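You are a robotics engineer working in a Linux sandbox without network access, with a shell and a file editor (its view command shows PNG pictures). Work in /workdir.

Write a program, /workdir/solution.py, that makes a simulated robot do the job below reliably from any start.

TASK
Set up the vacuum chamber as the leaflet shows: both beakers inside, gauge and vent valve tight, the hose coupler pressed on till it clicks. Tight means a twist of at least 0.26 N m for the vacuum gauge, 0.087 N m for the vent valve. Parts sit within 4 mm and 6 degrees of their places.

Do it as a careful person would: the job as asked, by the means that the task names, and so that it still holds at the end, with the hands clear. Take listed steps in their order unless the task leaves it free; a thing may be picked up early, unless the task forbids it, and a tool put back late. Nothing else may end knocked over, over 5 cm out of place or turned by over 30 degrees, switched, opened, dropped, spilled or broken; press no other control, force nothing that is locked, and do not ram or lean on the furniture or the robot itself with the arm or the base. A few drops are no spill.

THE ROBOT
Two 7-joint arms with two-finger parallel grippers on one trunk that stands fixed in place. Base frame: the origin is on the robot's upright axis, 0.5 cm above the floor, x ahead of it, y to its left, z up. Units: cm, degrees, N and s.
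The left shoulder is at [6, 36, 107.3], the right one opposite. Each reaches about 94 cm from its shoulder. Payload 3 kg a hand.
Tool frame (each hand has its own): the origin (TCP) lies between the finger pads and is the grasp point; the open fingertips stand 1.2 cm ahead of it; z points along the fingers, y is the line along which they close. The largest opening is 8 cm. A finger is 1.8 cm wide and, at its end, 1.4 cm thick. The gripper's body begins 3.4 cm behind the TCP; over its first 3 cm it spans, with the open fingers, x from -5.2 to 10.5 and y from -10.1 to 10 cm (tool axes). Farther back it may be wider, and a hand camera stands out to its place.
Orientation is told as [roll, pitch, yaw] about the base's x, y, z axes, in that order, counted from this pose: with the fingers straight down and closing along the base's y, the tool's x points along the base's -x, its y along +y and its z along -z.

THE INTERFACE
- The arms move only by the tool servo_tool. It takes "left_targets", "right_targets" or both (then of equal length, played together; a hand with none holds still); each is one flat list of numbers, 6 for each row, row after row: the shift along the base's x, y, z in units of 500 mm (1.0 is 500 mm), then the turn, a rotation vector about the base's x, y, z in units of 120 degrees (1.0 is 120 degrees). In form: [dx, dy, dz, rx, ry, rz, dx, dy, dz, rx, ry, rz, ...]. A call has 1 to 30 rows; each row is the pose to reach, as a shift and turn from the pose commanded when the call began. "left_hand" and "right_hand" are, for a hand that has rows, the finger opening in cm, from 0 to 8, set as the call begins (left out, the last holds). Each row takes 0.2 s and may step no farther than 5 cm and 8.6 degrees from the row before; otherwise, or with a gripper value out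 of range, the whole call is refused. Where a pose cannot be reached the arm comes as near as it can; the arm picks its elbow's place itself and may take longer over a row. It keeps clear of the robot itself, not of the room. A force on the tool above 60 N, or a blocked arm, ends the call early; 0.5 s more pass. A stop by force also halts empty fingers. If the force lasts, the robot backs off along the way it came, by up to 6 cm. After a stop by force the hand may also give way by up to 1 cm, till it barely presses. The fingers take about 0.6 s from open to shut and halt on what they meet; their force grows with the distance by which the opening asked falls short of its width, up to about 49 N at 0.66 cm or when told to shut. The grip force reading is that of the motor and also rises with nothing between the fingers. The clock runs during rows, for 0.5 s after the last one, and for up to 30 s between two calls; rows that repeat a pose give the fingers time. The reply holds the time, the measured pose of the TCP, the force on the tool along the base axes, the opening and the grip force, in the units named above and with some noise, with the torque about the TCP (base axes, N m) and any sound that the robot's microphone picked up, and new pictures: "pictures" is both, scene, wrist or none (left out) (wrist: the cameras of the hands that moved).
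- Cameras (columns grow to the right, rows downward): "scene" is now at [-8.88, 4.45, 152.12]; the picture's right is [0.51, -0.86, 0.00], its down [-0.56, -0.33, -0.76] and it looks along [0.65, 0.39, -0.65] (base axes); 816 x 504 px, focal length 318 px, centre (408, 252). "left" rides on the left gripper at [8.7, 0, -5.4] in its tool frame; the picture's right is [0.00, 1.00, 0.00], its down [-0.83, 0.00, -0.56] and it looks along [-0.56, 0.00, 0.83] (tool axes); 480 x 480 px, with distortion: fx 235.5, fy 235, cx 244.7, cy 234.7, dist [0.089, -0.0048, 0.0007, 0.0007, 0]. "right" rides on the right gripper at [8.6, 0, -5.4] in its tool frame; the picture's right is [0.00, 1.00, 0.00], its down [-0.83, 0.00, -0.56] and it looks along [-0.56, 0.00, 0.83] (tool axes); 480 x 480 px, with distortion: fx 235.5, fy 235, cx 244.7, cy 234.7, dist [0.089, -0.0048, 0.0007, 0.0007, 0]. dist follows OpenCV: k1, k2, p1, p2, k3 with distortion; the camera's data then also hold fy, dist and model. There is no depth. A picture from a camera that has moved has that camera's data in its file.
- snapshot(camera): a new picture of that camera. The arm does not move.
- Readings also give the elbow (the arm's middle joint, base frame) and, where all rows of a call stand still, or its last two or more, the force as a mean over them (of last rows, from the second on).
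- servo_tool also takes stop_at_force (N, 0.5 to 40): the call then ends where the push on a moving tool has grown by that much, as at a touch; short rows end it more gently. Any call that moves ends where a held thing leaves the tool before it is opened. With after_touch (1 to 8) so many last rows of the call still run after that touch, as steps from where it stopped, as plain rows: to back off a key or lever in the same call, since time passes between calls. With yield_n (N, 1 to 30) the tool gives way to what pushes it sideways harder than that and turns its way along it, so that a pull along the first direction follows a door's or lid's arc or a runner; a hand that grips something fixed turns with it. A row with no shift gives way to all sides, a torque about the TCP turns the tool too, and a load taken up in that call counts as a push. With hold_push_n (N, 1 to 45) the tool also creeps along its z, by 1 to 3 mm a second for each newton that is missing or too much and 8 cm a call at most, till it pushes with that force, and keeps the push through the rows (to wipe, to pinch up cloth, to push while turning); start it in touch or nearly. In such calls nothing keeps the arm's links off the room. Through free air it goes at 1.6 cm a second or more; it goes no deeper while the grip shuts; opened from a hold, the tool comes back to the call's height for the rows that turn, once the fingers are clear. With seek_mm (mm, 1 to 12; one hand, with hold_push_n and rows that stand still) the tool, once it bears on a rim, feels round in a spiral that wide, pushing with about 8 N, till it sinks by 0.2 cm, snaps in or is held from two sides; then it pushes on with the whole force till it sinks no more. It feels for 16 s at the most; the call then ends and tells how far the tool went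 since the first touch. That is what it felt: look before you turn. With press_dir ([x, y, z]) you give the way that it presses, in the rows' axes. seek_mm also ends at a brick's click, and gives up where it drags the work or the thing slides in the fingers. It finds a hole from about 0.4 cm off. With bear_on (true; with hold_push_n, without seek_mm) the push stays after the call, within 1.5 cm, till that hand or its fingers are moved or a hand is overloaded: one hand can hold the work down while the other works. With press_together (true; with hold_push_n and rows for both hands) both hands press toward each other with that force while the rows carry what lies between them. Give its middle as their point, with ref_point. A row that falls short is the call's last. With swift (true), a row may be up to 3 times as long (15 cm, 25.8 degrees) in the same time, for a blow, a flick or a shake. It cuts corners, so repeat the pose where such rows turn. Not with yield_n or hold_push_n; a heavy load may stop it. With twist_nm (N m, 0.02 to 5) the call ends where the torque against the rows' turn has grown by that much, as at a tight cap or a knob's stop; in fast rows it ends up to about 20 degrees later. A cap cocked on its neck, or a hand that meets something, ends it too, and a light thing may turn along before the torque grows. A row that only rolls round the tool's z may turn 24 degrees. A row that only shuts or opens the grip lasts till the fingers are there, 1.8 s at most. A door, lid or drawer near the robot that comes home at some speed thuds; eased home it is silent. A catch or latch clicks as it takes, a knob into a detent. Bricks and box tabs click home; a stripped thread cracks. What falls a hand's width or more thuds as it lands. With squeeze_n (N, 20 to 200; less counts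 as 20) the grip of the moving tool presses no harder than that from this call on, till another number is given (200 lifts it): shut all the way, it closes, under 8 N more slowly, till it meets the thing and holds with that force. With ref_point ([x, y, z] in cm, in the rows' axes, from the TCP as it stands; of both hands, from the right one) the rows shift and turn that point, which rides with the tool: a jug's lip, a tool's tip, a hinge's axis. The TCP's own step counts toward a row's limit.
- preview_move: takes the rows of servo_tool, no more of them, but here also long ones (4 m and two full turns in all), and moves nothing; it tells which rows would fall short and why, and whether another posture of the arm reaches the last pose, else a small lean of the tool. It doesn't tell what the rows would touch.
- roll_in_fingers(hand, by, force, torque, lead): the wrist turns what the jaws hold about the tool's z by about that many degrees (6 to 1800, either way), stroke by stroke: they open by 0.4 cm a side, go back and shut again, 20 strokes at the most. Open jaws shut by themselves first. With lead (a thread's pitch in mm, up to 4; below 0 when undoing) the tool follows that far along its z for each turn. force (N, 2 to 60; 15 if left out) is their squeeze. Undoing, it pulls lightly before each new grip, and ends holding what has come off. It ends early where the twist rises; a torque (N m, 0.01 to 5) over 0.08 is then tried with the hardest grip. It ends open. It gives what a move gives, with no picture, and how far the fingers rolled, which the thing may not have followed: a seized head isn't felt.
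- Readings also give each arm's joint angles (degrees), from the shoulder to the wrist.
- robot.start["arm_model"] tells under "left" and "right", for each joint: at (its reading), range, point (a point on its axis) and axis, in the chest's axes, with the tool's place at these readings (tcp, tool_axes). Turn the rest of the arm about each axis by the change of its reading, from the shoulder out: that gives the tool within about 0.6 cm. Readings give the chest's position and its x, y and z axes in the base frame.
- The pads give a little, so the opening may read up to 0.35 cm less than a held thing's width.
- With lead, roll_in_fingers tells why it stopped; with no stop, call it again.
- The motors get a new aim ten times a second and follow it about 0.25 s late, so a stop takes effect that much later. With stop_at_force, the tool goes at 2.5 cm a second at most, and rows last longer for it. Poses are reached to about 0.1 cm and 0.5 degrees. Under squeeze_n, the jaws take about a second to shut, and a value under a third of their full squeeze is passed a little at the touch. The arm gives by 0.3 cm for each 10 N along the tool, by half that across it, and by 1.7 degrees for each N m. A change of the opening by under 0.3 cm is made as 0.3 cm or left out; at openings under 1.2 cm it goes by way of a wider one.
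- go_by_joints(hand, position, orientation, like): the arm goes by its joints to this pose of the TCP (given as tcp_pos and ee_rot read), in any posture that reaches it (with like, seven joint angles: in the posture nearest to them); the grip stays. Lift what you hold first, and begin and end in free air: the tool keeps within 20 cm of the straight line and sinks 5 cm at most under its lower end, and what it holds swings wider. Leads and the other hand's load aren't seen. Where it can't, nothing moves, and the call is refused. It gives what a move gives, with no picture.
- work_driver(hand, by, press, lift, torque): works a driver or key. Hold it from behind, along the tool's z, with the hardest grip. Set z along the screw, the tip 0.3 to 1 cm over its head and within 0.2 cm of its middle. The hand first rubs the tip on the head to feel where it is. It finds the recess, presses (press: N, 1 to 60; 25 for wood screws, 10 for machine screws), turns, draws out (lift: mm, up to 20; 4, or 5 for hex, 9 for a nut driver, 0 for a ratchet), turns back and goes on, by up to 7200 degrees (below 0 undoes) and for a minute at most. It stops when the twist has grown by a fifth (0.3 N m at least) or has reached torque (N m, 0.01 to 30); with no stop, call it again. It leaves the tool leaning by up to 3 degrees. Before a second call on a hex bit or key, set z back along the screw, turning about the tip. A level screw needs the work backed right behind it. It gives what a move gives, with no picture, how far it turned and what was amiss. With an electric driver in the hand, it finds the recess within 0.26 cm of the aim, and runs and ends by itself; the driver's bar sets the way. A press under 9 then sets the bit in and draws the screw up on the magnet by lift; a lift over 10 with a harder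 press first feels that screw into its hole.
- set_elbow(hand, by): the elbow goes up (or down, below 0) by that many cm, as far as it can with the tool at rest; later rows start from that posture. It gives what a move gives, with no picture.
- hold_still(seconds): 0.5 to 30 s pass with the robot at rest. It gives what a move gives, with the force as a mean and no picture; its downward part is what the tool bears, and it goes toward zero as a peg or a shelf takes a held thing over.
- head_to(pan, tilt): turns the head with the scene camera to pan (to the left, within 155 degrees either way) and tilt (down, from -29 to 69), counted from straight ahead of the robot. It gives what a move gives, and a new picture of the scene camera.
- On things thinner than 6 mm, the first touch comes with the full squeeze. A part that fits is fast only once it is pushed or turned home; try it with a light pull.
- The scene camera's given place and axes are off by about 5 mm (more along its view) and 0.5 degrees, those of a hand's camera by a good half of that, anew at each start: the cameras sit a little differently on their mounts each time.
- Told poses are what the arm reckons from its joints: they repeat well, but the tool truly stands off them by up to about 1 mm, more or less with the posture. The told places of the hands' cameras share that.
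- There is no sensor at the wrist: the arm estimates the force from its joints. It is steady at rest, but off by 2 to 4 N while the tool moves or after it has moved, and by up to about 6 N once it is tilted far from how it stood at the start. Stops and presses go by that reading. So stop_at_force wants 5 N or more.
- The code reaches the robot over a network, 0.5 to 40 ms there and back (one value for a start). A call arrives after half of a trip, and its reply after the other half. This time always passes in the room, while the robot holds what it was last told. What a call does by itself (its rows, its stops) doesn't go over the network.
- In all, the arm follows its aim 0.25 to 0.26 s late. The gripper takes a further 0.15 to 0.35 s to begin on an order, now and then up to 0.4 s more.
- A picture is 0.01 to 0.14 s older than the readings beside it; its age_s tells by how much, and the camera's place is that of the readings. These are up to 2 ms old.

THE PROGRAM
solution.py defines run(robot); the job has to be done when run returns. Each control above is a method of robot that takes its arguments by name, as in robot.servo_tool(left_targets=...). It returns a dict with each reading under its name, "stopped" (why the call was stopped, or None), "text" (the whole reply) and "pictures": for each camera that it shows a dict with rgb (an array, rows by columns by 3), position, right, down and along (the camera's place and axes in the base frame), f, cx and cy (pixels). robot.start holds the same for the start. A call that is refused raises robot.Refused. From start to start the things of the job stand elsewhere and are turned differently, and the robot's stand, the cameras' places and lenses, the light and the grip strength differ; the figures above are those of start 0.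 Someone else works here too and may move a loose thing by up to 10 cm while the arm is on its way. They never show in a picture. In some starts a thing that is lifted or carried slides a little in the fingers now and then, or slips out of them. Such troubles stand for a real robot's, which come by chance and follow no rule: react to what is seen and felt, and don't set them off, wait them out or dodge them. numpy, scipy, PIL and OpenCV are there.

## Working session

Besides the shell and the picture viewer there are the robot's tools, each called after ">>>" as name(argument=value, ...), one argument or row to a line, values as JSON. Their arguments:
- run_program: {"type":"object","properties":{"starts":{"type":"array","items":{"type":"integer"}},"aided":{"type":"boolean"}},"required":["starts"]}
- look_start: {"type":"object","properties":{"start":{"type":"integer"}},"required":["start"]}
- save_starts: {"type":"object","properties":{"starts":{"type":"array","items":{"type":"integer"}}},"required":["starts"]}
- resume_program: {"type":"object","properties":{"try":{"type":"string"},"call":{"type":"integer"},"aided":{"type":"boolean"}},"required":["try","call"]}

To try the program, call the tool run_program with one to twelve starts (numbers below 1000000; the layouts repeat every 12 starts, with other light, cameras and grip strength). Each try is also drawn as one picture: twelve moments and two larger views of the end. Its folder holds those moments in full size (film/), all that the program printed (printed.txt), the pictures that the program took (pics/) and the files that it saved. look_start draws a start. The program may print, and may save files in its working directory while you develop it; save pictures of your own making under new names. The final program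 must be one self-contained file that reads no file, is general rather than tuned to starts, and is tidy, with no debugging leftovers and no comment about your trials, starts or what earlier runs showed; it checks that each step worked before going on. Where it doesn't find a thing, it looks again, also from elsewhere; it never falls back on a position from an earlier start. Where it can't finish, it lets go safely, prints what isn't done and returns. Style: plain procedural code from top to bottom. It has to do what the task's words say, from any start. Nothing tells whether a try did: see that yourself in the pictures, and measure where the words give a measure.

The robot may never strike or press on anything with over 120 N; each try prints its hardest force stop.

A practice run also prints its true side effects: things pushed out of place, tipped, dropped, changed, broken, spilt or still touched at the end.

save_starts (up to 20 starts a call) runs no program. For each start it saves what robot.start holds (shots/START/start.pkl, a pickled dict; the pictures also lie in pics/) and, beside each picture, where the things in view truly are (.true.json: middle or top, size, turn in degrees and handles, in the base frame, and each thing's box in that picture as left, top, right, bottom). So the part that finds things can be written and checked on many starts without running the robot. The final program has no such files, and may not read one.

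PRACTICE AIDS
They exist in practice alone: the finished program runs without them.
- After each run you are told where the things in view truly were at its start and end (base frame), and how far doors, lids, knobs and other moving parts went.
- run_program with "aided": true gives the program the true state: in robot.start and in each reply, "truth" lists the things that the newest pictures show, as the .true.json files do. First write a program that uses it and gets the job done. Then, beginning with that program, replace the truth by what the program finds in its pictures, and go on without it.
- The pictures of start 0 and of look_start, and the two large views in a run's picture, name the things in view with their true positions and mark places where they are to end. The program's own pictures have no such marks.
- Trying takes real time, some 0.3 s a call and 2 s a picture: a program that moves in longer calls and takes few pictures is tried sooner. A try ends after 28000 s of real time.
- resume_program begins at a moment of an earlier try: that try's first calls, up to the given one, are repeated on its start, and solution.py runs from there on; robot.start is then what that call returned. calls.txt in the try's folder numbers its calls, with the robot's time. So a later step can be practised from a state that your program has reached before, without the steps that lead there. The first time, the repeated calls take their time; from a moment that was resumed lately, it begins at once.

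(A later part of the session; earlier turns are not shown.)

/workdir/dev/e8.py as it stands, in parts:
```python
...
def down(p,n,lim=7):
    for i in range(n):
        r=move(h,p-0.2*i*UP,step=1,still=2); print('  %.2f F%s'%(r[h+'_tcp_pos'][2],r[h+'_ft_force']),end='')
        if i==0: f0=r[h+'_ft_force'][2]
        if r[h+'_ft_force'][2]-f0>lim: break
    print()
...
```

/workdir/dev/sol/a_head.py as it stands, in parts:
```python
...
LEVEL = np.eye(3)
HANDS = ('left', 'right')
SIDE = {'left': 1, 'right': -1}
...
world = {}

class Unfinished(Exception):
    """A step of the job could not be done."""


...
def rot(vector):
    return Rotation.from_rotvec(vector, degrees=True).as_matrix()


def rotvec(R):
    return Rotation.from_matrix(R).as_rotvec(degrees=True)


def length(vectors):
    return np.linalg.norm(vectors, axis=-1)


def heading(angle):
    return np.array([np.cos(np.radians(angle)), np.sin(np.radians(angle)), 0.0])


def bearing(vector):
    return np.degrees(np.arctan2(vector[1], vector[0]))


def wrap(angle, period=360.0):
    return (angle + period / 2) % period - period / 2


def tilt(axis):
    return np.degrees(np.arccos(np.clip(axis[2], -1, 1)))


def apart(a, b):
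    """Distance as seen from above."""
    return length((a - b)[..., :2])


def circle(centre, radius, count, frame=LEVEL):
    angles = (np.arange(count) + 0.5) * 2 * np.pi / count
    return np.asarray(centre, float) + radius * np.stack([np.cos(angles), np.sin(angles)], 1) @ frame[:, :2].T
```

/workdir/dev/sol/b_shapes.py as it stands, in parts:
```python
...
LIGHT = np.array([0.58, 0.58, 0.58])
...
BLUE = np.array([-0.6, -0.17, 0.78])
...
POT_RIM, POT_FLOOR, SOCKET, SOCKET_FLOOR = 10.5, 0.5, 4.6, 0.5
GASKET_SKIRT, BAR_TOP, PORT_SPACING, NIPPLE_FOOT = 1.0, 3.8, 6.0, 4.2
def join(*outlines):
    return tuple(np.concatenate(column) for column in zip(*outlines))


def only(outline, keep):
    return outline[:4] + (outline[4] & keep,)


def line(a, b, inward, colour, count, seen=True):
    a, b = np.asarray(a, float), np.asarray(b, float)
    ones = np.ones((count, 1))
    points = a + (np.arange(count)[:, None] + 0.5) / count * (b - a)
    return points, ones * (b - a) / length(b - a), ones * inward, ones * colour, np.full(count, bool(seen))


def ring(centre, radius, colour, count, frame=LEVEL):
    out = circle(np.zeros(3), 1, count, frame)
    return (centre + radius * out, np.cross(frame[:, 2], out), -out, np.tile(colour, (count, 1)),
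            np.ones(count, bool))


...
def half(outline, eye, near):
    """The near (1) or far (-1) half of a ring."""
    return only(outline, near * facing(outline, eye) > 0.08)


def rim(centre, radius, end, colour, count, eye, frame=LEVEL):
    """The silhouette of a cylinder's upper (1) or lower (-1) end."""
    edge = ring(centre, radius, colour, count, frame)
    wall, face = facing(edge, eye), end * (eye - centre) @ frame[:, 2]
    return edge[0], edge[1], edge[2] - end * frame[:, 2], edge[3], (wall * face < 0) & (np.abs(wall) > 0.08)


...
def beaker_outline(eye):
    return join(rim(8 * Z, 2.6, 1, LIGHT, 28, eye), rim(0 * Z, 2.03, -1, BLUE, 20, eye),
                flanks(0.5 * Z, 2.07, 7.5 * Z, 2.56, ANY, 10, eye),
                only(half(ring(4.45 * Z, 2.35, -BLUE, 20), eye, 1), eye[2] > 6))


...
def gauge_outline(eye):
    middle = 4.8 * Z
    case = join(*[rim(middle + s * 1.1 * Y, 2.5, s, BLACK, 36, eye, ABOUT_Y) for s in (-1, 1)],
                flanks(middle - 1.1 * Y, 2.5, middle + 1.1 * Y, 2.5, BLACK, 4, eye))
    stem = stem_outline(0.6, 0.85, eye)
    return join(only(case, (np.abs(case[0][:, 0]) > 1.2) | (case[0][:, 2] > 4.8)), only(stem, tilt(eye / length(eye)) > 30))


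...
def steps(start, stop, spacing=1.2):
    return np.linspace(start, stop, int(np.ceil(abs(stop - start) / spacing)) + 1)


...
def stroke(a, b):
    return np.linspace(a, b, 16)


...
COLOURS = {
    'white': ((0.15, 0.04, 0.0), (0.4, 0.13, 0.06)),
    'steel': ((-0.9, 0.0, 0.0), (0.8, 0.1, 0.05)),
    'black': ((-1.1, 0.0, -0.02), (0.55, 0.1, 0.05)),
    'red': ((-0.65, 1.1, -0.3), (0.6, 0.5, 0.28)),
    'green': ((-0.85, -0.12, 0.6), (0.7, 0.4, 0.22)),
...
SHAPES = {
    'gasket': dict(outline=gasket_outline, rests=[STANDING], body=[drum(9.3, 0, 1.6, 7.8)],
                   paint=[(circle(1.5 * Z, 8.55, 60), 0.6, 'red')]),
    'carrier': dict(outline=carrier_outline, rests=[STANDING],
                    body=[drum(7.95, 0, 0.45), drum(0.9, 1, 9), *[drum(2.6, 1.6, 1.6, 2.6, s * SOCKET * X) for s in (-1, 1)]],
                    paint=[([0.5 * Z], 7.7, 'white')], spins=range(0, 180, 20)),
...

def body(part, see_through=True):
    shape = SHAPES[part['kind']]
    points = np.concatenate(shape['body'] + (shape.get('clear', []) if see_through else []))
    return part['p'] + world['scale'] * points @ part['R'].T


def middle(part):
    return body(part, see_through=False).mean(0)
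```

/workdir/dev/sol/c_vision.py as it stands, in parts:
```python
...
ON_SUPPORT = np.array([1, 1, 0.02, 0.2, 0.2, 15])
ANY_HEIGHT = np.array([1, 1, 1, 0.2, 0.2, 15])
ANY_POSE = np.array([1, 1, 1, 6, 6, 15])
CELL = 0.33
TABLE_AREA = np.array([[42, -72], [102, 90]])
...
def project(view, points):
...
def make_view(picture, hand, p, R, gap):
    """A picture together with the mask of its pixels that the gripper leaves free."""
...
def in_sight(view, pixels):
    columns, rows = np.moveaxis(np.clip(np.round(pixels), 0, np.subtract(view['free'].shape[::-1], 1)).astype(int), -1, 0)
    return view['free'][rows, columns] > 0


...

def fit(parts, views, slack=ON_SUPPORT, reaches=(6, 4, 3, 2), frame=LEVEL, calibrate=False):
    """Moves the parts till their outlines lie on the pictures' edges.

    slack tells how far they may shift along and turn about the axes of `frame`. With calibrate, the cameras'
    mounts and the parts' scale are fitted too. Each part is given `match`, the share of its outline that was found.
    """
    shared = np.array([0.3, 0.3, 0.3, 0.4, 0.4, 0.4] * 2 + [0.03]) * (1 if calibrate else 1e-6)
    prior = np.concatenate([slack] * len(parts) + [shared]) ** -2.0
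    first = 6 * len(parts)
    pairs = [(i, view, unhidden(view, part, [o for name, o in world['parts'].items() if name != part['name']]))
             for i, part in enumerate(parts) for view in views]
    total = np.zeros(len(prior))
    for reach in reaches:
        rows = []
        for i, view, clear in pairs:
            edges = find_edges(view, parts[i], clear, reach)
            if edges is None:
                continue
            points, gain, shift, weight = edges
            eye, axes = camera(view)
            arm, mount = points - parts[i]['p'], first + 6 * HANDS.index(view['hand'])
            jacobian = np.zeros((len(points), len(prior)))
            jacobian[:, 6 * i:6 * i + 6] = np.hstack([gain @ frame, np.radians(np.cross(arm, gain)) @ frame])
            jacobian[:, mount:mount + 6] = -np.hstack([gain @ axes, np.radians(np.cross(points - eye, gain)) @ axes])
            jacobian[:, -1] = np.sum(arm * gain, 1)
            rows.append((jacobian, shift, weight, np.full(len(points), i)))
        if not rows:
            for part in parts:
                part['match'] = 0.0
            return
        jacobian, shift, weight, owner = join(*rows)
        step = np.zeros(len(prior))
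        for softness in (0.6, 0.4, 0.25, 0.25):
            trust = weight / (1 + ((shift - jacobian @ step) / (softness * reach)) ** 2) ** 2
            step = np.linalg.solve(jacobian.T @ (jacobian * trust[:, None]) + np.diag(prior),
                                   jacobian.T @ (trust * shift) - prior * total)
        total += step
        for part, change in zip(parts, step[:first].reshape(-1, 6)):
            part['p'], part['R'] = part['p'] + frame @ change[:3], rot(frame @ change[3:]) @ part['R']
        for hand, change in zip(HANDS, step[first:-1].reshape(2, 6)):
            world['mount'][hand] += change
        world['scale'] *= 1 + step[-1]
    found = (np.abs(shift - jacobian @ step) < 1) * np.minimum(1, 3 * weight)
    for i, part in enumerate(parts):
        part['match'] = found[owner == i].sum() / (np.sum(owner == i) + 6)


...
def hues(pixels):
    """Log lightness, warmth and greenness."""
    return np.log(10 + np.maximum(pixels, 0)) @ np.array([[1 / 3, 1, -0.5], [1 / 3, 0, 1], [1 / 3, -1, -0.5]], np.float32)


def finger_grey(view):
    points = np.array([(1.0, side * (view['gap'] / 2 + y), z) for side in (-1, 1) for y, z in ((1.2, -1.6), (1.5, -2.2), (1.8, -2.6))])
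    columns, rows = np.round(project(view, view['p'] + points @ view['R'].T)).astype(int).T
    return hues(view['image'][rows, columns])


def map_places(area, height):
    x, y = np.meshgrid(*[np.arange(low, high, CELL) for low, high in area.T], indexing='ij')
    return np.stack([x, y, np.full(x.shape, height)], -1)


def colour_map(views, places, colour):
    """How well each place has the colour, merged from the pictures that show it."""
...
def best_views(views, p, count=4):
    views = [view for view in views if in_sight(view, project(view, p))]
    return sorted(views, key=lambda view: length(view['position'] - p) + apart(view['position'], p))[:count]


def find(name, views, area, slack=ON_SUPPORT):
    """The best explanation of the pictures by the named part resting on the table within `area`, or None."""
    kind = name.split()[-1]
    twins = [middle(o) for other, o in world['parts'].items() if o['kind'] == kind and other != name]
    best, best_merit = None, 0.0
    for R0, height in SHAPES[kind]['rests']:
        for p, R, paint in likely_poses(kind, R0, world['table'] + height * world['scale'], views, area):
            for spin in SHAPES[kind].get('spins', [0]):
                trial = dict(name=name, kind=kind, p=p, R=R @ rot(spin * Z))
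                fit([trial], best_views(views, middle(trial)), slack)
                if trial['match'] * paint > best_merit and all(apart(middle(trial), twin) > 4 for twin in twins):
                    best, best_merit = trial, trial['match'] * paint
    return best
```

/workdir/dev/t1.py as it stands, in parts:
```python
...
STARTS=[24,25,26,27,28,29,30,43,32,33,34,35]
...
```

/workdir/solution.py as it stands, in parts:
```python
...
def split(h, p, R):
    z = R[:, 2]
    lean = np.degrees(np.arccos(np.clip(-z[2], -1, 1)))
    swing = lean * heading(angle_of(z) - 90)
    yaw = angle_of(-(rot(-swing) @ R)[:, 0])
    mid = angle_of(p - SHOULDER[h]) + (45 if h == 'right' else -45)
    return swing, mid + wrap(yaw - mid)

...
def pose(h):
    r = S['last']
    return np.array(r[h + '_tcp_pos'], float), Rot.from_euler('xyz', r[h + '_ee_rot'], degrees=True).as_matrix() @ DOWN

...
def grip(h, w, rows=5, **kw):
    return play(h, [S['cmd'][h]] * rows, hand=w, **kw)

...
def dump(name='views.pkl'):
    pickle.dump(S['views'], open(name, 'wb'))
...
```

```bash
cd /workdir/dev; python3 - <<'EOF'
s=open('sol/a_head.py').read()
s=s.replace('''class Unfinished(Exception):
    """A step of the job could not be done."""
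''','''class Setback(Exception):
    """An attempt went wrong; the step can be tried again."""


class Unfinished(Exception):
    """A step of the job could not be done."""
''')
s=s.replace('''def heading(angle):''','''def unit(vector):
    return vector / max(length(vector), 1e-9)


def heading(angle):''')
s=s.replace('''def tilt(axis):
    return np.degrees(np.arccos(np.clip(axis[2], -1, 1)))
''','''def angle_between(a, b):
    return np.degrees(np.arccos(np.clip(unit(a) @ unit(b), -1, 1)))
''')
s=s.replace('''def circle(''','''def at_height(p, z):
    return np.array([p[0], p[1], z])


def compose(a, b):
    """Pose b, given in the frame of pose a, in the frame that a is given in."""
    return a[0] + a[1] @ b[0], a[1] @ b[1]


def relative(a, b):
    """Pose b in the frame of pose a."""
    return (b[0] - a[0]) @ a[1], a[1].T @ b[1]


def circle(''')
open('sol/a_head.py','w').write(s)
s=open('sol/b_shapes.py').read()
s=s.replace("tilt(eye / length(eye))","angle_between(eye, Z)")
s=s.replace("    return join(rim(8 * Z, 2.6, 1, LIGHT, 28, eye), rim(0 * Z, 2.03, -1, BLUE, 20, eye),\n","    return join(rim(8 * Z, 2.6, 1, LIGHT, 28, eye), rim(0 * Z, 2.03, -1, BLUE, 20, eye),\n                only(half(ring(8 * Z, 2.48, -LIGHT, 28), eye, 1), eye[2] > 9),\n")
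s=s.replace("def body(","def pose_of(part):\n    return part['p'], part['R']\n\n\ndef body(")
open('sol/b_shapes.py','w').write(s)
s=open('sol/c_vision.py').read()
s=s.replace("reaches=(6, 4, 3, 2), frame=LEVEL, calibrate=False):","reaches=(6, 4, 3, 2), frame=None, calibrate=False):")
s=s.replace('''slack tells how far they may shift along and turn about the axes of `frame`. With calibrate, the cameras'
    mounts and the parts' scale are fitted too. Each part is given `match`, the share of its outline that was found.
    """
''','''slack tells how far they may shift along and turn about the axes of the pose `frame`, or upright axes at their
    foot. With calibrate, the cameras' mounts and the parts' scale are fitted too. Each part is given `match`, the
    share of its outline that was found.
    """
    frames = [frame or (part['p'], LEVEL) for part in parts]
''')
s=s.replace('''            arm, mount = points - parts[i]['p'], first + 6 * HANDS.index(view['hand'])
''','''            (pivot, turned), mount = frames[i], first + 6 * HANDS.index(view['hand'])
''')
s=s.replace("np.hstack([gain @ frame, np.radians(np.cross(arm, gain)) @ frame])","np.hstack([gain @ turned, np.radians(np.cross(points - pivot, gain)) @ turned])")
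s=s.replace("np.sum(arm * gain, 1)","np.sum((points - parts[i]['p']) * gain, 1)")
s=s.replace('''        for part, change in zip(parts, step[:first].reshape(-1, 6)):
            part['p'], part['R'] = part['p'] + frame @ change[:3], rot(frame @ change[3:]) @ part['R']
''','''        for part, (pivot, turned), change in zip(parts, frames, step[:first].reshape(-1, 6)):
            turn = rot(turned @ change[3:])
            part['p'], part['R'] = pivot + turn @ (part['p'] - pivot) + turned @ change[:3], turn @ part['R']
''')
s=s.replace("def find(name, views, area, slack=ON_SUPPORT):","def find(name, views, area, slack=ON_SUPPORT, rests=None):")
s=s.replace('"""The best explanation of the pictures by the named part resting on the table within `area`, or None."""','"""The pose of the named part within `area` that best explains the pictures, as a new part, or None."""')
s=s.replace("for R0, height in SHAPES[kind]['rests']:","for R0, height in rests or SHAPES[kind]['rests']:")
s+='''def map_table(views):
    """The table's outline, and points of the hose where it runs between the parts."""
    places = map_places(TABLE_AREA, world['table'])
    between_parts = np.array([middle(part) for part in world['parts'].values()]).mean(0) + circle(0 * Z, 1, 40) * steps(3, 15)[:, None, None]
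    between_parts[..., 2] = world['table']
    samples = []
    for view in views:
        pixels = project(view, between_parts)
        columns, rows = pixels[in_sight(view, pixels)].astype(int).T
        samples.append(hues(view['image'][rows, columns]) - world['grey'][view['hand']])
    samples = np.concatenate(samples)
    colour = np.median(samples[np.abs(samples[:, 1] - 0.03) > 0.08], 0), (0.6, 0.13, 0.06)
    bare = cv2.morphologyEx((colour_map(views, places, colour) > 0.5).astype(np.uint8), cv2.MORPH_OPEN, np.ones((7, 7), np.uint8))
    patches = [c for c in cv2.findContours(bare, cv2.RETR_EXTERNAL, cv2.CHAIN_APPROX_SIMPLE)[0]]
    columns, rows = cv2.convexHull(max(patches, key=cv2.contourArea))[:, 0].T
    world['edge'] = places[rows, columns, :2].astype(np.float32)

    coupler = world['parts']['coupler']
    start, hose = coupler['p'] + coupler['R'] @ (2.2 * Y + 3.07 * Z), []
    direction = coupler['R'][:, 1]
    for _ in range(12):
        turns = [(turn, sag) for turn in range(-24, 25, 8) for sag in (-0.8, -0.4, 0, 0.2)]
        ends = np.array([start + 2 * rot(turn * Z) @ direction + sag * Z for turn, sag in turns])
        ends[:, 2] = np.maximum(ends[:, 2], world['table'] + 0.4)
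        stretches = np.linspace(start, ends, 5)[1:]
        best = np.argmax(colour_map(views, stretches, COLOURS['white']).mean(0) - 0.002 * np.abs(turns).sum(1))
        hose.append(stretches[:, best])
        start, direction = ends[best], rot(turns[best][0] * Z) @ direction
    world['hose'] = np.concatenate(hose)


def inside_table(p):
    """How far a place lies within the table's edge."""
    return cv2.pointPolygonTest(world['edge'], (float(p[0]), float(p[1])), True)


'''
open('sol/c_vision.py','w').write(s)
EOF
cat > sol/d_arms.py <<'EOF'
# ---------------------------------------------------------------- moving the arms

DOWN = np.diag([-1.0, 1.0, -1.0])
SHOULDER = {hand: np.array([6, 36 * SIDE[hand], 107.3]) for hand in HANDS}
YAW_RANGE = 152


def tool_axes(yaw, lean=0.0):
    """The camera looks toward `yaw`; the fingers lean the same way by `lean` and close level."""
    return rot(lean * heading(yaw - 90)) @ rot(yaw * Z) @ DOWN


def middle_yaw(hand, p):
    """The yaw at which the last joint is in the middle of its range."""
    return bearing(p - SHOULDER[hand]) - 45 * SIDE[hand]


def swing_and_yaw(hand, p, R):
    swing = angle_between(R[:, 2], -Z) * heading(bearing(R[:, 2]) - 90)
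    centre = middle_yaw(hand, p)
    return swing, centre + wrap(bearing(-(rot(-swing) @ R)[:, 0]) - centre)


def between(hand, start, end, step=4.5, turn=7.5):
    """The poses of a straight move that turns the way the last joint allows."""
    (swing0, yaw0), (swing1, yaw1) = swing_and_yaw(hand, *start), swing_and_yaw(hand, *end)
    count = int(max(length(end[0] - start[0]) / step, (length(swing1 - swing0) + abs(yaw1 - yaw0)) / turn)) + 1
    return [(start[0] + t * (end[0] - start[0]), rot(swing0 + t * (swing1 - swing0)) @ tool_axes(yaw0 + t * (yaw1 - yaw0)))
            for t in np.arange(1, count + 1) / count]


def reading(hand, name):
    return np.array(world['reply'][f'{hand}_{name}'], float)


def measured(hand):
    return reading(hand, 'tcp_pos'), Rotation.from_euler('xyz', reading(hand, 'ee_rot'), degrees=True).as_matrix() @ DOWN


def rows_for(hand, poses):
    p0, R0 = world['aim'][hand]
    return [float(value) for p, R in poses for value in (*(p - p0) / 50, *rotvec(R @ R0.T) / 120)]


def play(hand, poses, opening=None, **options):
    """One call of servo_tool. Tells whether a touch or twist that was asked for ended it."""
    start = world['aim'][hand]
    if opening is not None:
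        options[hand + '_hand'] = float(opening)
    reply = world['reply'] = world['robot'].servo_tool(**{hand + '_targets': rows_for(hand, poses)}, **options)
    stopped, (p, R) = reply['stopped'] or '', measured(hand)
    fell_short = 'out of reach' in reply['text']
    if 'lies on the row' in stopped:
        way = unit(poses[-1][0] - start[0])
        world['aim'][hand] = start[0] + (p - start[0]) @ way * way, poses[-1][1]
    else:
        world['aim'][hand] = (p, R) if stopped or fell_short else poses[-1]
    if world['load']:
        name, hold = world['load']
        world['parts'][name]['p'], world['parts'][name]['R'] = compose((p, R), hold)
    if 'left the tool' in stopped:
        world['load'] = None
    if stopped and 'asked' not in stopped:
        raise Setback(stopped)
    if fell_short and not stopped and (length(p - poses[-1][0]) > 1.5 or length(rotvec(R @ poses[-1][1].T)) > 5):
        raise Setback('a pose was out of reach')
    return bool(stopped)


def move(hand, p, R=None, step=4.5, turn=7.5, **options):
    poses = between(hand, world['aim'][hand], (p, world['aim'][hand][1] if R is None else R), step, turn)
    count = min(30, int(150 / turn))
    return any(play(hand, poses[i:i + count], **options) for i in range(0, len(poses), count))


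def shift(hand, by, **options):
    return move(hand, world['aim'][hand][0] + by, **options)


def stay(hand, rows=2, **options):
    play(hand, [world['aim'][hand]] * rows, **options)


def correct(hand, p, R, **options):
    """Shifts the aim so that the tool, sagging as it does now, comes to a nearby pose."""
    (aim_p, aim_R), (now_p, now_R) = world['aim'][hand], measured(hand)
    return move(hand, aim_p + p - now_p, R @ now_R.T @ aim_R, **options)


def picture(hand):
    stay(hand, pictures='wrist')
    return make_view(world['reply']['pictures'][hand], hand, *measured(hand), float(reading(hand, 'finger_gap')))


def hand_boxes(gap):
    """Fingers, palm, camera and wrist as boxes in the tool frame: their low and high corners."""
    fingers = [sorted([(-width, side * gap / 2, back), (width, side * (gap / 2 + thick), front)], key=lambda c: c[1])
               for side in (-1, 1) for width, thick, back, front in ((0.9, 1.45, -1, 1.2), (1.1, 2.0, -2.2, -1), (1.2, 2.6, -3.4, -2.2))]
    boxes = np.array(fingers + [[(-3, -10.2, -10), (3, 10.2, -3.4)], [(0, -2.6, -9), (10.5, 2.6, -3.6)], [(-5.2, -5.2, -24), (5.2, 5.2, -5)]])
    return boxes.min(1), boxes.max(1)


def hand_corners(gap=8.0):
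    low, high = hand_boxes(gap)
    return np.concatenate([np.where([i & 1, i & 2, i & 4], high, low) for i in range(8)])


def obstacles(*left_out):
    """Points of everything on the table but the named parts."""
    points = [body(part) for name, part in world['parts'].items() if name not in left_out]
    return np.concatenate(points + ([] if 'coupler' in left_out else [world['hose']]))


def route(hand, start, end, load=None):
    """The corners of a way that rises, passes over everything and comes down. load: a name and its hold."""
    points = hand_corners()
    if load:
        p, R = load[1]
        points = np.concatenate([points, body(dict(world['parts'][load[0]], p=p, R=R))])
    hang = max(-(points @ R[2]).min() for _, R in [start] + between(hand, start, end, 100, 20))
    height = max(obstacles(*(load or ())[:1])[:, 2].max() + 3 + hang, min(start[0][2], end[0][2]))
    return [(at_height(start[0], max(height, start[0][2])), start[1]), (at_height(end[0], max(height, end[0][2])), end[1]), end]


def travel(hand, p, R, opening=None):
    rise, across, _ = route(hand, world['aim'][hand], (p, R), world['load'])
    poses = between(hand, world['aim'][hand], rise, 2.5) + between(hand, rise, across, 3.5 if world['load'] else 4.5)
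    for i in range(0, len(poses), 20):
        play(hand, poses[i:i + 20], opening)
    if across[0][2] - p[2] > 0.05 and move(hand, p, R, step=1.0, stop_at_force=15):
        raise Setback('the hand met something on its way down')


def park(hand):
    if apart(world['aim'][hand][0], SHOULDER[hand] + (34, 12 * SIDE[hand], 0)) > 1:
        travel(hand, SHOULDER[hand] + (34, 12 * SIDE[hand], 4), tool_axes(0))


def use(hand):
    """Gives the table to one hand."""
    park(HANDS[1 - HANDS.index(hand)])
    world['hand'] = hand


EOF
cat > sol/e_plan.py <<'EOF'
# ---------------------------------------------------------------- choosing grasps and places

ALL_ROUND = np.arange(0, 360, 15)

# Where the fingers take a part: height on its axis, width, yaws against its x axis, distance of a wall from the axis.
UPRIGHT_GRIPS = {
    'pot': [(9.0, 0.45, ALL_ROUND, 8.42)],
    'carrier': [(8.3, 1.8, ALL_ROUND, 0)],
    'beaker': [(7.2, 5.15, ALL_ROUND, 0)],
    'gasket': [(1.45, 1.5, ALL_ROUND, 8.55)],
    'lid': [(3.2, 2.4, (0, 180), 0)],
    'gauge': [(6.0, 2.2, (0, 180), 0)],
    'valve': [(4.4, 3.0, ALL_ROUND, 0)],
    'coupler': [(3.4, 2.1, (70, 90, 110, 250, 270, 290), 0)],
}
# For a part on its side: height on its axis, width, and whether it can be set into its place from this grip.
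LYING_GRIPS = {
    'beaker': [(6.6, 5.05, True)],
    'gauge': [(4.8, 5.0, True), (1.4, 1.7, False)],
    'valve': [(4.0, 3.0, True), (1.6, 1.5, False)],
    'coupler': [(1.2, 2.1, False)],
}
SQUEEZE = {'carrier': 40, 'beaker': 25, 'gasket': 40}


def wrist_of(hand, p, R):
    """With the elbow up: the wrist's centre, its distance from the shoulder, its bend and its roll."""
    upper, fore, tool = 32.66, 39.28, R[:, 2]
    flange = p - 20.7 * tool
    forearm = heading(bearing(flange - SHOULDER[hand]))
    for _ in range(4):
        wrist = flange - 8.8 * unit(forearm - forearm @ tool * tool)
        stretch, out = length(wrist - SHOULDER[hand]), unit(wrist - SHOULDER[hand])
        up = unit(Z - out[2] * out)
        slope = np.arccos(np.clip((fore ** 2 + stretch ** 2 - upper ** 2) / (2 * fore * stretch), -1, 1)) + np.radians(12.1)
        forearm, under = np.cos(slope) * out - np.sin(slope) * up, -np.sin(slope) * out - np.cos(slope) * up
    return wrist, stretch, angle_between(forearm, tool), angle_between(tool - tool @ forearm * forearm, under)


def posture_cost(hand, p, R):
    """0 for an easy pose, more near the arm's limits, infinite beyond them."""
    _, stretch, bend, roll = wrist_of(hand, p, R)
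    twist = abs(swing_and_yaw(hand, p, R)[1] - middle_yaw(hand, p))
    if stretch > 71.2 or bend < 12 or roll > 125 or twist > YAW_RANGE:
        return np.inf
    return max(stretch - 67, 0) / 3 + max(30 - bend, 0) / 10 + max(roll - 80, 0) / 30 + (twist / YAW_RANGE) ** 4


def clearance(hand, p, R, gap, points):
    """The least distance of the hand and the wrist from the points and the table."""
    low, high = hand_boxes(gap)
    wrist = wrist_of(hand, p, R)[0]
    local = (points[length(points - p) < 24] - p) @ R
    outside = length(np.maximum(np.maximum(low - local[:, None], local[:, None] - high), 0))
    above = (p + hand_corners(gap) @ R.T)[:, 2] - world['table']
    fingertips = hand_corners(gap)[:, 2] > -1.1
    return min(outside.min(initial=9), length(points - wrist).min() - 7.5, wrist[2] - world['table'] - 8,
               above[~fingertips].min(), 9 if above.min() > 0.1 else 0)


def spot_cost(hand, p, R, gap, points):
    """How awkward it is to come down on a pose from above."""
    cost = max(posture_cost(hand, p, R), posture_cost(hand, at_height(p, max(p[2] + 8, points[:, 2].max() + 8)), R))
    if np.isinf(cost):
        return cost
    room = clearance(hand, p, R, gap, points)
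    corners = p + hand_corners(gap) @ R.T
    beyond = max(corners[:, 0].max() - 92, 0) + max(corners[:, 1].max() - world['edge'][:, 1].max(), 0)
    return np.inf if room < 0.15 else cost + 0.8 / room + beyond / 2


def grasps(part):
    """The tool poses that take a part, as (p, R, width, lean, good for placing)."""
    scale, axis = world['scale'], part['R'][:, 2]
    if abs(axis[2]) > 0.7:
        for height, width, yaws, wall in UPRIGHT_GRIPS[part['kind']]:
            for yaw in bearing(part['R'][:, 0]) + np.array(yaws):
                for side in (-1, 1) if wall else (0,):
                    p = part['p'] + scale * (height * axis + side * wall * unit(np.cross(axis, heading(yaw))))
                    for lean in (0, -12, 12, -22, 22, -35, 35):
                        yield p, tool_axes(yaw, lean), scale * width, lean, True
    else:
        for height, width, good in LYING_GRIPS.get(part['kind'], []):
            for yaw in (bearing(axis), bearing(-axis)):
                for lean in (0, -20, 20, -35, -45, -52, -60):
                    p = part['p'] + scale * height * axis
                    lowest = world['table'] + 0.25 + 1.2 * np.cos(np.radians(lean)) + 0.9 * np.sin(np.radians(abs(lean)))
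                    yield at_height(p, max(p[2], lowest)), tool_axes(yaw, lean), scale * width, lean, good


def picks(part, hands):
    """The ways to take a part, cheapest first."""
    points, found = obstacles(part['name']), []
    for p, R, width, lean, good in grasps(part):
        for hand in hands:
            costs = [(spot_cost(hand, p, R, min(width + spare, 8), points) + 1 / spare, min(width + spare, 8)) for spare in (2.2, 1.0)]
            cost, opening = min(costs)
            if np.isfinite(cost):
                upright = abs(part['R'][2, 2]) > 0.7
                found.append(dict(hand=hand, grasp=(p, R), width=width, opening=opening, lean=lean, good=good,
                                  cost=cost + abs(lean) / (15 if upright else 60) + (not good)))
    return sorted(found, key=lambda pick: pick['cost'])


def in_reach(hand, poses):
    rows = []
    for start, end in zip([world['aim'][hand]] + poses, poses):
        rows += between(hand, start, end, 30, 60)
    try:
        return 'fall short' not in world['robot'].preview_move(**{hand + '_targets': rows_for(hand, rows[:30])})['text']
    except world['robot'].Refused:
        return False


def transfers(name, goals, hands=HANDS, final=True):
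    """The cheapest ways to bring a part to one of the goals, which are (p, R, cost)."""
    part, points, plans = world['parts'][name], obstacles(name), []
    for pick in picks(part, hands):
        hold = relative(pose_of(part), pick['grasp'])
        for p, R, extra in goals:
            bound = plans[11]['total'] if len(plans) > 11 else np.inf
            release = compose((p, R), hold)
            if pick['cost'] + extra >= bound or release[1][2, 2] > -0.55 or (final and not pick['good']):
                continue
            cost = spot_cost(pick['hand'], *release, min(pick['width'] + 1.0, 8), points)
            if np.isfinite(cost):
                turn = length(rotvec(release[1] @ pick['grasp'][1].T))
                plans.append(dict(pick, name=name, goal=(p, R), release=release, total=pick['cost'] + extra + cost + turn / 360))
                plans.sort(key=lambda plan: plan['total'])
    return plans[:12]


def first_in_reach(plans):
    """The first plan that the arm can follow from where it is."""
    for plan in plans:
        hand, grasp = plan['hand'], plan['grasp']
        load = plan['name'], relative(grasp, pose_of(world['parts'][plan['name']]))
        carry = [plan['release']] if plan['name'] == 'pot' else route(hand, grasp, plan['release'], load)
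        if in_reach(hand, route(hand, world['aim'][hand], grasp)[1:] + carry):
            return plan
    return None


def footprint(part):
    points = body(part)
    return apart(points, points.mean(0)).max()


def table_spots(part, spacing):
    """Places on the table, with the room that the part would have there, and a tree of what is in the way."""
    others = cKDTree(obstacles(part['name'], *(world['installed'] if part['name'] == 'pot' else ()))[:, :2])
    x, y = np.meshgrid(np.arange(50, 86, spacing), np.arange(-60, 66, spacing))
    places = np.stack([x.ravel(), y.ravel(), np.full(x.size, world['table'])], 1)
    room = np.minimum(others.query(places[:, :2])[0], [inside_table(p) - 1 for p in places]) - footprint(part)
    return places[room > 1], room[room > 1], others


def resting_goals(part, R0, height, away_from=None):
    """Free places on the table where the part, in this rest, is easy to take again."""
    places, room, _ = table_spots(part, 2.0)
    reach = np.min([apart(places, SHOULDER[hand]) for hand in HANDS], 0)
    costs = 6 / np.minimum(room, 12) + np.maximum(reach - 66, 0) / 4 + apart(places, part['p']) / 60
    if away_from is not None:
        costs += np.maximum(26 - apart(places, away_from), 0)
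    goals, points, upright = [], obstacles(part['name']), R0[2, 2] > 0.7
    for _ in range(min(4, len(places))):
        i = np.argmin(costs)
        for yaw in ALL_ROUND[::2]:
            trial = dict(part, p=0 * Z, R=rot(yaw * Z) @ R0)
            trial['p'] = at_height(places[i] - middle(trial), world['table'] + height * world['scale'])
            again = 0 if upright else min(spot_cost(hand, p, R, min(width + 2, 8), points) for p, R, width, lean, good in grasps(trial)
                                          for hand in HANDS if lean == -52 and good and R[:, 2] @ trial['R'][:, 2] < 0)
            goals.append((trial['p'], trial['R'], costs[i] + 2 * again))
        costs[apart(places, places[i]) < 8] += 10
    return [goal for goal in goals if np.isfinite(goal[2])]


def pot_cost(places):
    """How awkward places are for the work on the pot, which both arms have to reach from above."""
    left, right = (apart(places, SHOULDER[hand]) for hand in HANDS)
    return np.maximum(left - 73, 0) + np.maximum(right - 75, 0) / 3


def pot_goals():
    """Better places to which the pot can be slid in a straight line."""
    pot = world['parts']['pot']
    places, room, others = table_spots(pot, 1.0)
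    costs = pot_cost(places) + 4 / np.minimum(room, 6) + apart(places, pot['p']) / 20
    for t in np.linspace(0.15, 0.9, 12):
        passing = others.query((pot['p'] + t * (places - pot['p']))[:, :2])[0] - footprint(pot)
        costs[passing < 0.8] = np.inf
    order = [i for i in np.argsort(costs)[:12] if np.isfinite(costs[i]) and pot_cost(places[i]) < pot_cost(pot['p']) - 1]
    return [(at_height(places[i], pot['p'][2]), pot['R'], costs[i]) for i in order]


EOF
cat > sol/f_steps.py <<'EOF'
# ---------------------------------------------------------------- looking

PART_NAMES = ('gasket', 'carrier', 'pot', 'holder', 'lid', 'first beaker', 'second beaker', 'coupler', 'gauge', 'valve')
FOUND = 0.42
# For the left hand, mirrored for the right: x, y from the middle of its half, distance, yaw, lean.
SURVEY = ((70, 26, 42, 20, -18), (72, 0, 34, 0, 15), (66, -4, 30, 75, -5), (70, 4, 42, 0, -18),
          (66, -4, 30, -85, -5), (68, -2, 32, -160, -30), (70, -18, 42, -20, -18))


def look_along(hand, target, distance, yaw, lean):
    """A picture with the target in its middle; from nearer the shoulder where the arm needs that."""
    R = tool_axes(yaw, lean)
    p = target - R @ (np.array([8.7, 0, -5.4]) + distance * np.array([-0.56, 0, 0.83]))
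    return look_from(hand, p, R)


def look_from(hand, p, R):
    p = at_height(p, route(hand, (p, R), (p, R), world['load'])[1][0][2])
    while wrist_of(hand, p, R)[1] > 70:
        p = p - heading(bearing(p - SHOULDER[hand]))
    travel(hand, p, R, None if world['load'] else 8)
    return picture(hand)


def survey(hands, poses=SURVEY, aside=0.0):
    views = []
    for hand in hands:
        use(hand)
        for x, y, distance, yaw, lean in poses:
            target = np.array([x + aside / 2, 7 + SIDE[hand] * (25 + y + aside), world['table']])
            views.append(look_along(hand, target, distance, SIDE[hand] * yaw, lean))
    return views


def explore():
    """Finds all parts and the table, and calibrates the hand cameras on them."""
    parts, views = world['parts'], []
    for aside in (0, 7, -7):
        views += survey(HANDS, SURVEY, aside)
        world['grey'] = {hand: np.median([finger_grey(v) for v in views if v['hand'] == hand], (0, 1)) for hand in HANDS}
        for name in PART_NAMES:
            if name not in parts:
                found = find(name, views, TABLE_AREA, ANY_HEIGHT if name in PART_NAMES[:2] else ANY_HEIGHT * (1, 1, 0.2, 1, 1, 1))
                parts.update({name: found} if found else {})
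            if parts and name in ('carrier', 'lid', 'valve'):
                fit(list(parts.values()), views, ANY_HEIGHT, (6, 4, 3, 2), calibrate=True)
                world['table'] = np.median([part['p'][2] for name, part in parts.items() if name in PART_NAMES[:5]] or [world['table']])
        for name in list(parts):
            found = find(name, views, TABLE_AREA)
            if found and found['match'] > FOUND:
                parts[name] = found
            else:
                del parts[name]
        if len(parts) == len(PART_NAMES):
            map_table(views)
            return
    raise Unfinished('not found: ' + ', '.join(name for name in PART_NAMES if name not in parts))


def look_at(hand, part, higher=0.0):
    """Two pictures of a part from above."""
    if not world['load']:
        use(hand)
    p = at_height(middle(part), body(part)[:, 2].max() + 9 + footprint(part) + higher)
    out = bearing(p - SHOULDER[hand])
    turn = 55 if apart(p, SHOULDER[hand]) < 82 else 30
    yaws = sorted((out - turn, out + turn), key=lambda yaw: abs(yaw - swing_and_yaw(hand, *world['aim'][hand])[1]))
    return [look_from(hand, p, tool_axes(yaw, -higher)) for yaw in yaws]


def refit(name, views, slack=ON_SUPPORT):
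    """Measures a part that should be about where it was. Tells whether it is."""
    trial = dict(world['parts'][name])
    fit([trial], views, slack, (8, 6, 4, 3, 2))
    if trial['match'] > FOUND:
        world['parts'][name] = trial
    return trial['match'] > FOUND


def around(p, radius):
    return np.array([p[:2] - radius, p[:2] + radius])


def search(name, views, area):
    """Seeks a part in the pictures. The pot and what is installed in it move together."""
    parts = world['parts']
    stacked = name == 'pot' or name in world['installed']
    found = find(name, views, area, rests=[(LEVEL, (parts[name]['p'][2] - world['table']) / world['scale'])] if stacked else None)
    if not found or found['match'] < FOUND + 0.08:
        return False
    for other in ['pot'] + world['installed'] if stacked else []:
        if other != name:
            parts[other]['p'] = parts[other]['p'] + at_height(found['p'] - parts[name]['p'], 0)
    parts[name] = found
    return True


def locate(name, hand, slack=ON_SUPPORT):
    """Measures a part from close by; where it has gone, seeks it nearby and then all over the table."""
    parts = world['parts']
    for _ in range(3):
        views = look_at(hand, parts[name])
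        if refit(name, views, slack):
            return views
        near = around(middle(parts[name]), 20)
        if search(name, views, near) or search(name, views + look_at(hand, parts[name], 16), near):
            pass
        elif world['load']:
            raise Setback(f'the {name} is not where it was')
        elif not search(name, survey(HANDS), TABLE_AREA):
            break
        if not world['load'] and apart(parts[name]['p'], SHOULDER[hand]) > 85:
            hand = nearer_hand(parts[name]['p'])
        slack = ON_SUPPORT
    raise Unfinished(f'the {name} was not found')


def nearer_hand(p):
    return min(HANDS, key=lambda hand: apart(p, SHOULDER[hand]))


def check_neighbours(name, views):
    """Notices loose parts beside the named one that no longer stand where they did."""
    parts = world['parts']
    for other in list(parts):
        centre = middle(parts[other])
        if (other != name and other not in world['installed'] and (other != 'pot' or 'gasket' not in world['installed'])
                and apart(centre, middle(parts[name])) < 16 + footprint(parts[other]) and len(best_views(views, centre)) > 1):
            trial = dict(parts[other])
            fit([trial], views)
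            if trial['match'] < FOUND / 2:
                search(other, views, around(centre, 13))


def measure_load(view):
    """Finds how the part now sits in the fingers."""
    name, tool = world['load'][0], (view['p'], view['R'])
    best = dict(world['parts'][name])
    fit([best], [view], np.array([0.05, 0.03, 0.05, 0.5, 0.7, 0.5]), (5, 4, 3, 2), tool)
    if best['match'] < 0.7:
        firm = best['match']
        for drop in (0, 0.4, 0.8, 1.3):
            for pitch in (0, -6, 6, -14, 14, -25, 25):
                turn, trial = rot(pitch * tool[1][:, 1]), dict(world['parts'][name])
                trial['p'], trial['R'] = tool[0] + turn @ (trial['p'] - tool[0]) - drop * Z, turn @ trial['R']
                fit([trial], [view], np.array([0.3, 0.03, 0.3, 2, 4, 2]), (12, 8, 5, 3, 2), tool)
                if trial['match'] > max(best['match'], firm + 0.1):
                    best = trial
    if best['match'] < 0.3:
        raise Setback(f'the {name} does not sit in the fingers as it should')
    world['parts'][name] = best
    world['load'] = name, relative(tool, pose_of(best))


# ---------------------------------------------------------------- taking and setting down

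def take(plan, views):
    """Closes the fingers on a part, after a last look from just above it."""
    hand, name, parts = plan['hand'], plan['name'], world['parts']
    before = dict(parts[name])
    p, R = plan['grasp']
    use(hand)
    travel(hand, at_height(p, max(p[2] + 4, body(before)[:, 2].max() + 3)), R, plan['opening'])
    view, trial = picture(hand), dict(before)
    fit([trial], [view], np.array([0.5, 0.5, 0.02, 0.2, 0.2, 3]), (10, 6, 4, 2))
    if trial['match'] < 0.3 or length(middle(trial) - middle(before)) > 0.5:
        raise Setback(f'the {name} has moved')
    refit(name, views + [view], np.array([0.3, 0.3, 0.05, 0.3, 0.3, 3]))
    p, R = compose(pose_of(parts[name]), relative(pose_of(before), plan['grasp']))
    p[2] = max(p[2], plan['grasp'][0][2] - 0.05)
    if correct(hand, p, R, step=0.4, stop_at_force=10):
        raise Setback(f'the fingers met something beside the {name}')
    stay(hand, 8, opening=0, squeeze_n=SQUEEZE.get(before['kind'], 200))
    if not -0.55 < reading(hand, 'finger_gap') - plan['width'] < 0.3 or reading(hand, 'finger_gap') < 0.1:
        stay(hand, 4, opening=plan['opening'])
        raise Setback(f'the fingers did not close on the {name}')
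    world['load'] = name, relative(measured(hand), pose_of(parts[name]))


def let_go(hand):
    world['load'] = None
    stay(hand, 5, opening=min(reading(hand, 'finger_gap') + 1.1, 8))
    shift(hand, 4 * Z, step=1.0)


def bring_to(hand, p, R, **options):
    """Moves the held part to a nearby pose."""
    return correct(hand, *compose((p, R), relative(world['load'][1], (0 * Z, LEVEL))), **options)


def lower(hand, p, R, tolerance, feel=0.0):
    """Lowers the held part till it is borne, trying beside its place where it lands too high. Tells whether it is down."""
    part = world['parts'][world['load'][0]]
    ahead, across = heading(bearing(world['aim'][hand][1][:, 1]) + 90), heading(bearing(world['aim'][hand][1][:, 1]))
    pattern = [(0, 0), (1, 0), (-1, 0), (0, 1), (0, -1), (2, 0), (-2, 0), (1, 1), (-1, -1), (1, -1), (-1, 1), (3, 0), (-3, 0)]
    for a, b in pattern if feel else pattern[:1]:
        place = p + feel * (a * ahead + b * across)
        bring_to(hand, at_height(place, part['p'][2]), R, step=0.5)
        if part['p'][2] - p[2] < 2.5 or not shift(hand, (p[2] + 2 - part['p'][2]) * Z, step=0.5, stop_at_force=9):
            shift(hand, (p[2] - 0.9 - part['p'][2]) * Z, step=0.15, stop_at_force=7)
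        if part['p'][2] - p[2] < tolerance + 0.5:
            move(hand, at_height(world['aim'][hand][0], measured(hand)[0][2] - 0.25), step=0.2)
        if part['p'][2] - p[2] < tolerance:
            return True
        shift(hand, 1.2 * Z, step=0.5)
    return False


def carry(plan, base=None):
    """Carries the held part over its goal. Gives the goal, measured anew where it belongs to a base."""
    hand, name, parts = plan['hand'], plan['name'], world['parts']
    p, R = plan['goal']
    shift(hand, 2 * Z, step=0.5)
    below = obstacles(name)
    below = below[apart(below, p) < footprint(parts[name]) + 1.5]
    hover = max(below[:, 2].max(initial=0) - p[2], 0.5) + 1.5
    tool_p, tool_R = plan['release']
    if base:
        offset = relative(pose_of(parts[base]), (p, R))
        aside = (2 + 1.1 * footprint(parts[name])) * unit(tool_R[:, 1] * np.sign(tool_R[:, 1] @ (SHOULDER[hand] - tool_p)))
        views = [look_from(hand, tool_p + aside + (hover + 3) * Z, tool_R)]
        measure_load(views[0])
        if not refit(base, views, np.array([1, 1, 0.02, 0.2, 0.2, 2])):
            views = locate(base, hand)
        p, R = compose(pose_of(parts[base]), offset)
    travel(hand, *compose((p + hover * Z, R), relative(world['load'][1], (0 * Z, LEVEL))))
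    view = picture(hand)
    measure_load(view)
    if base:
        refit(base, views + [view], np.array([0.3, 0.3, 0.05, 0.2, 0.2, 2]))
        p, R = compose(pose_of(parts[base]), offset)
    bring_to(hand, p + hover * Z, R, step=0.5, turn=4)
    return p, R


def put_aside(name, views, hands=HANDS, away_from=None):
    """Moves a part to a free place of the table, upright if it can stand."""
    part = world['parts'][name]
    for R0, height in SHAPES[part['kind']].get('asides', SHAPES[part['kind']]['rests']):
        plan = first_in_reach(transfers(name, resting_goals(part, R0, height, away_from), hands, final=False))
        if plan:
            take(plan, views)
            lower(plan['hand'], *carry(plan), 0.5)
            let_go(plan['hand'])
            return
    raise Setback(f'there is no way to take the {name}')


def recover():
    """After a setback: sets down what the hand still holds, and raises the hand."""
    hand = world['hand']
    for _ in range(3):
        try:
            if world['load'] and world['load'][0] != 'pot':
                part = world['parts'][world['load'][0]]
                places, room, _ = table_spots(part, 2.0)
                costs = 6 / np.minimum(room, 12) + np.maximum(apart(places, SHOULDER[hand]) - 70, 0) + apart(places, part['p']) / 30
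                p, R = measured(hand)
                p = at_height(p + places[np.argmin(costs)] - middle(part), p[2] + world['table'] - body(part)[:, 2].min())
                travel(hand, p + 4 * Z, R)
                shift(hand, -5 * Z, step=0.3, stop_at_force=8)
            let_go(hand)
            return
        except Setback:
            continue


def attempts(step, *arguments, tries=8):
    """Repeats a step till it tells that its work is done."""
    reason = 'it did not come right'
    for _ in range(tries):
        try:
            if step(*arguments):
                return
        except Setback as setback:
            reason = str(setback)
            print('Trying again:', reason)
            recover()
    raise Unfinished(reason)


# ---------------------------------------------------------------- the steps of the job

# For each kind of part: what it goes on, the places there, how high it may stand over them, the step when feeling for them.
SEATS = {
    'carrier': ('pot', [POT_FLOOR * Z], 0.4, 0.25),
    'beaker': ('carrier', [SOCKET_FLOOR * Z + side * SOCKET * X for side in (-1, 1)], 0.45, 0.2),
    'gasket': ('pot', [(POT_RIM - GASKET_SKIRT) * Z], 0.4, 0.15),
    'lid': ('gasket', [GASKET_SKIRT * Z], 0.3, 0.2),
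    'gauge': ('lid', [(BAR_TOP - 0.55) * Z], 0.3, 0.12),
    'valve': ('lid', [(BAR_TOP - 0.65) * Z - PORT_SPACING * X], 0.3, 0.12),
    'coupler': ('lid', [NIPPLE_FOOT * Z + PORT_SPACING * X], 0.6, 0.12),
}


def free_seats(name):
    parts, kind = world['parts'], world['parts'][name]['kind']
    base, offsets = SEATS[kind][:2]
    seats = [parts[base]['p'] + world['scale'] * parts[base]['R'] @ offset for offset in offsets]
    twins = [parts[other]['p'] for other in world['installed'] if parts[other]['kind'] == kind and other != name]
    return [seat for seat in seats if all(apart(seat, twin) > 3 for twin in twins)]


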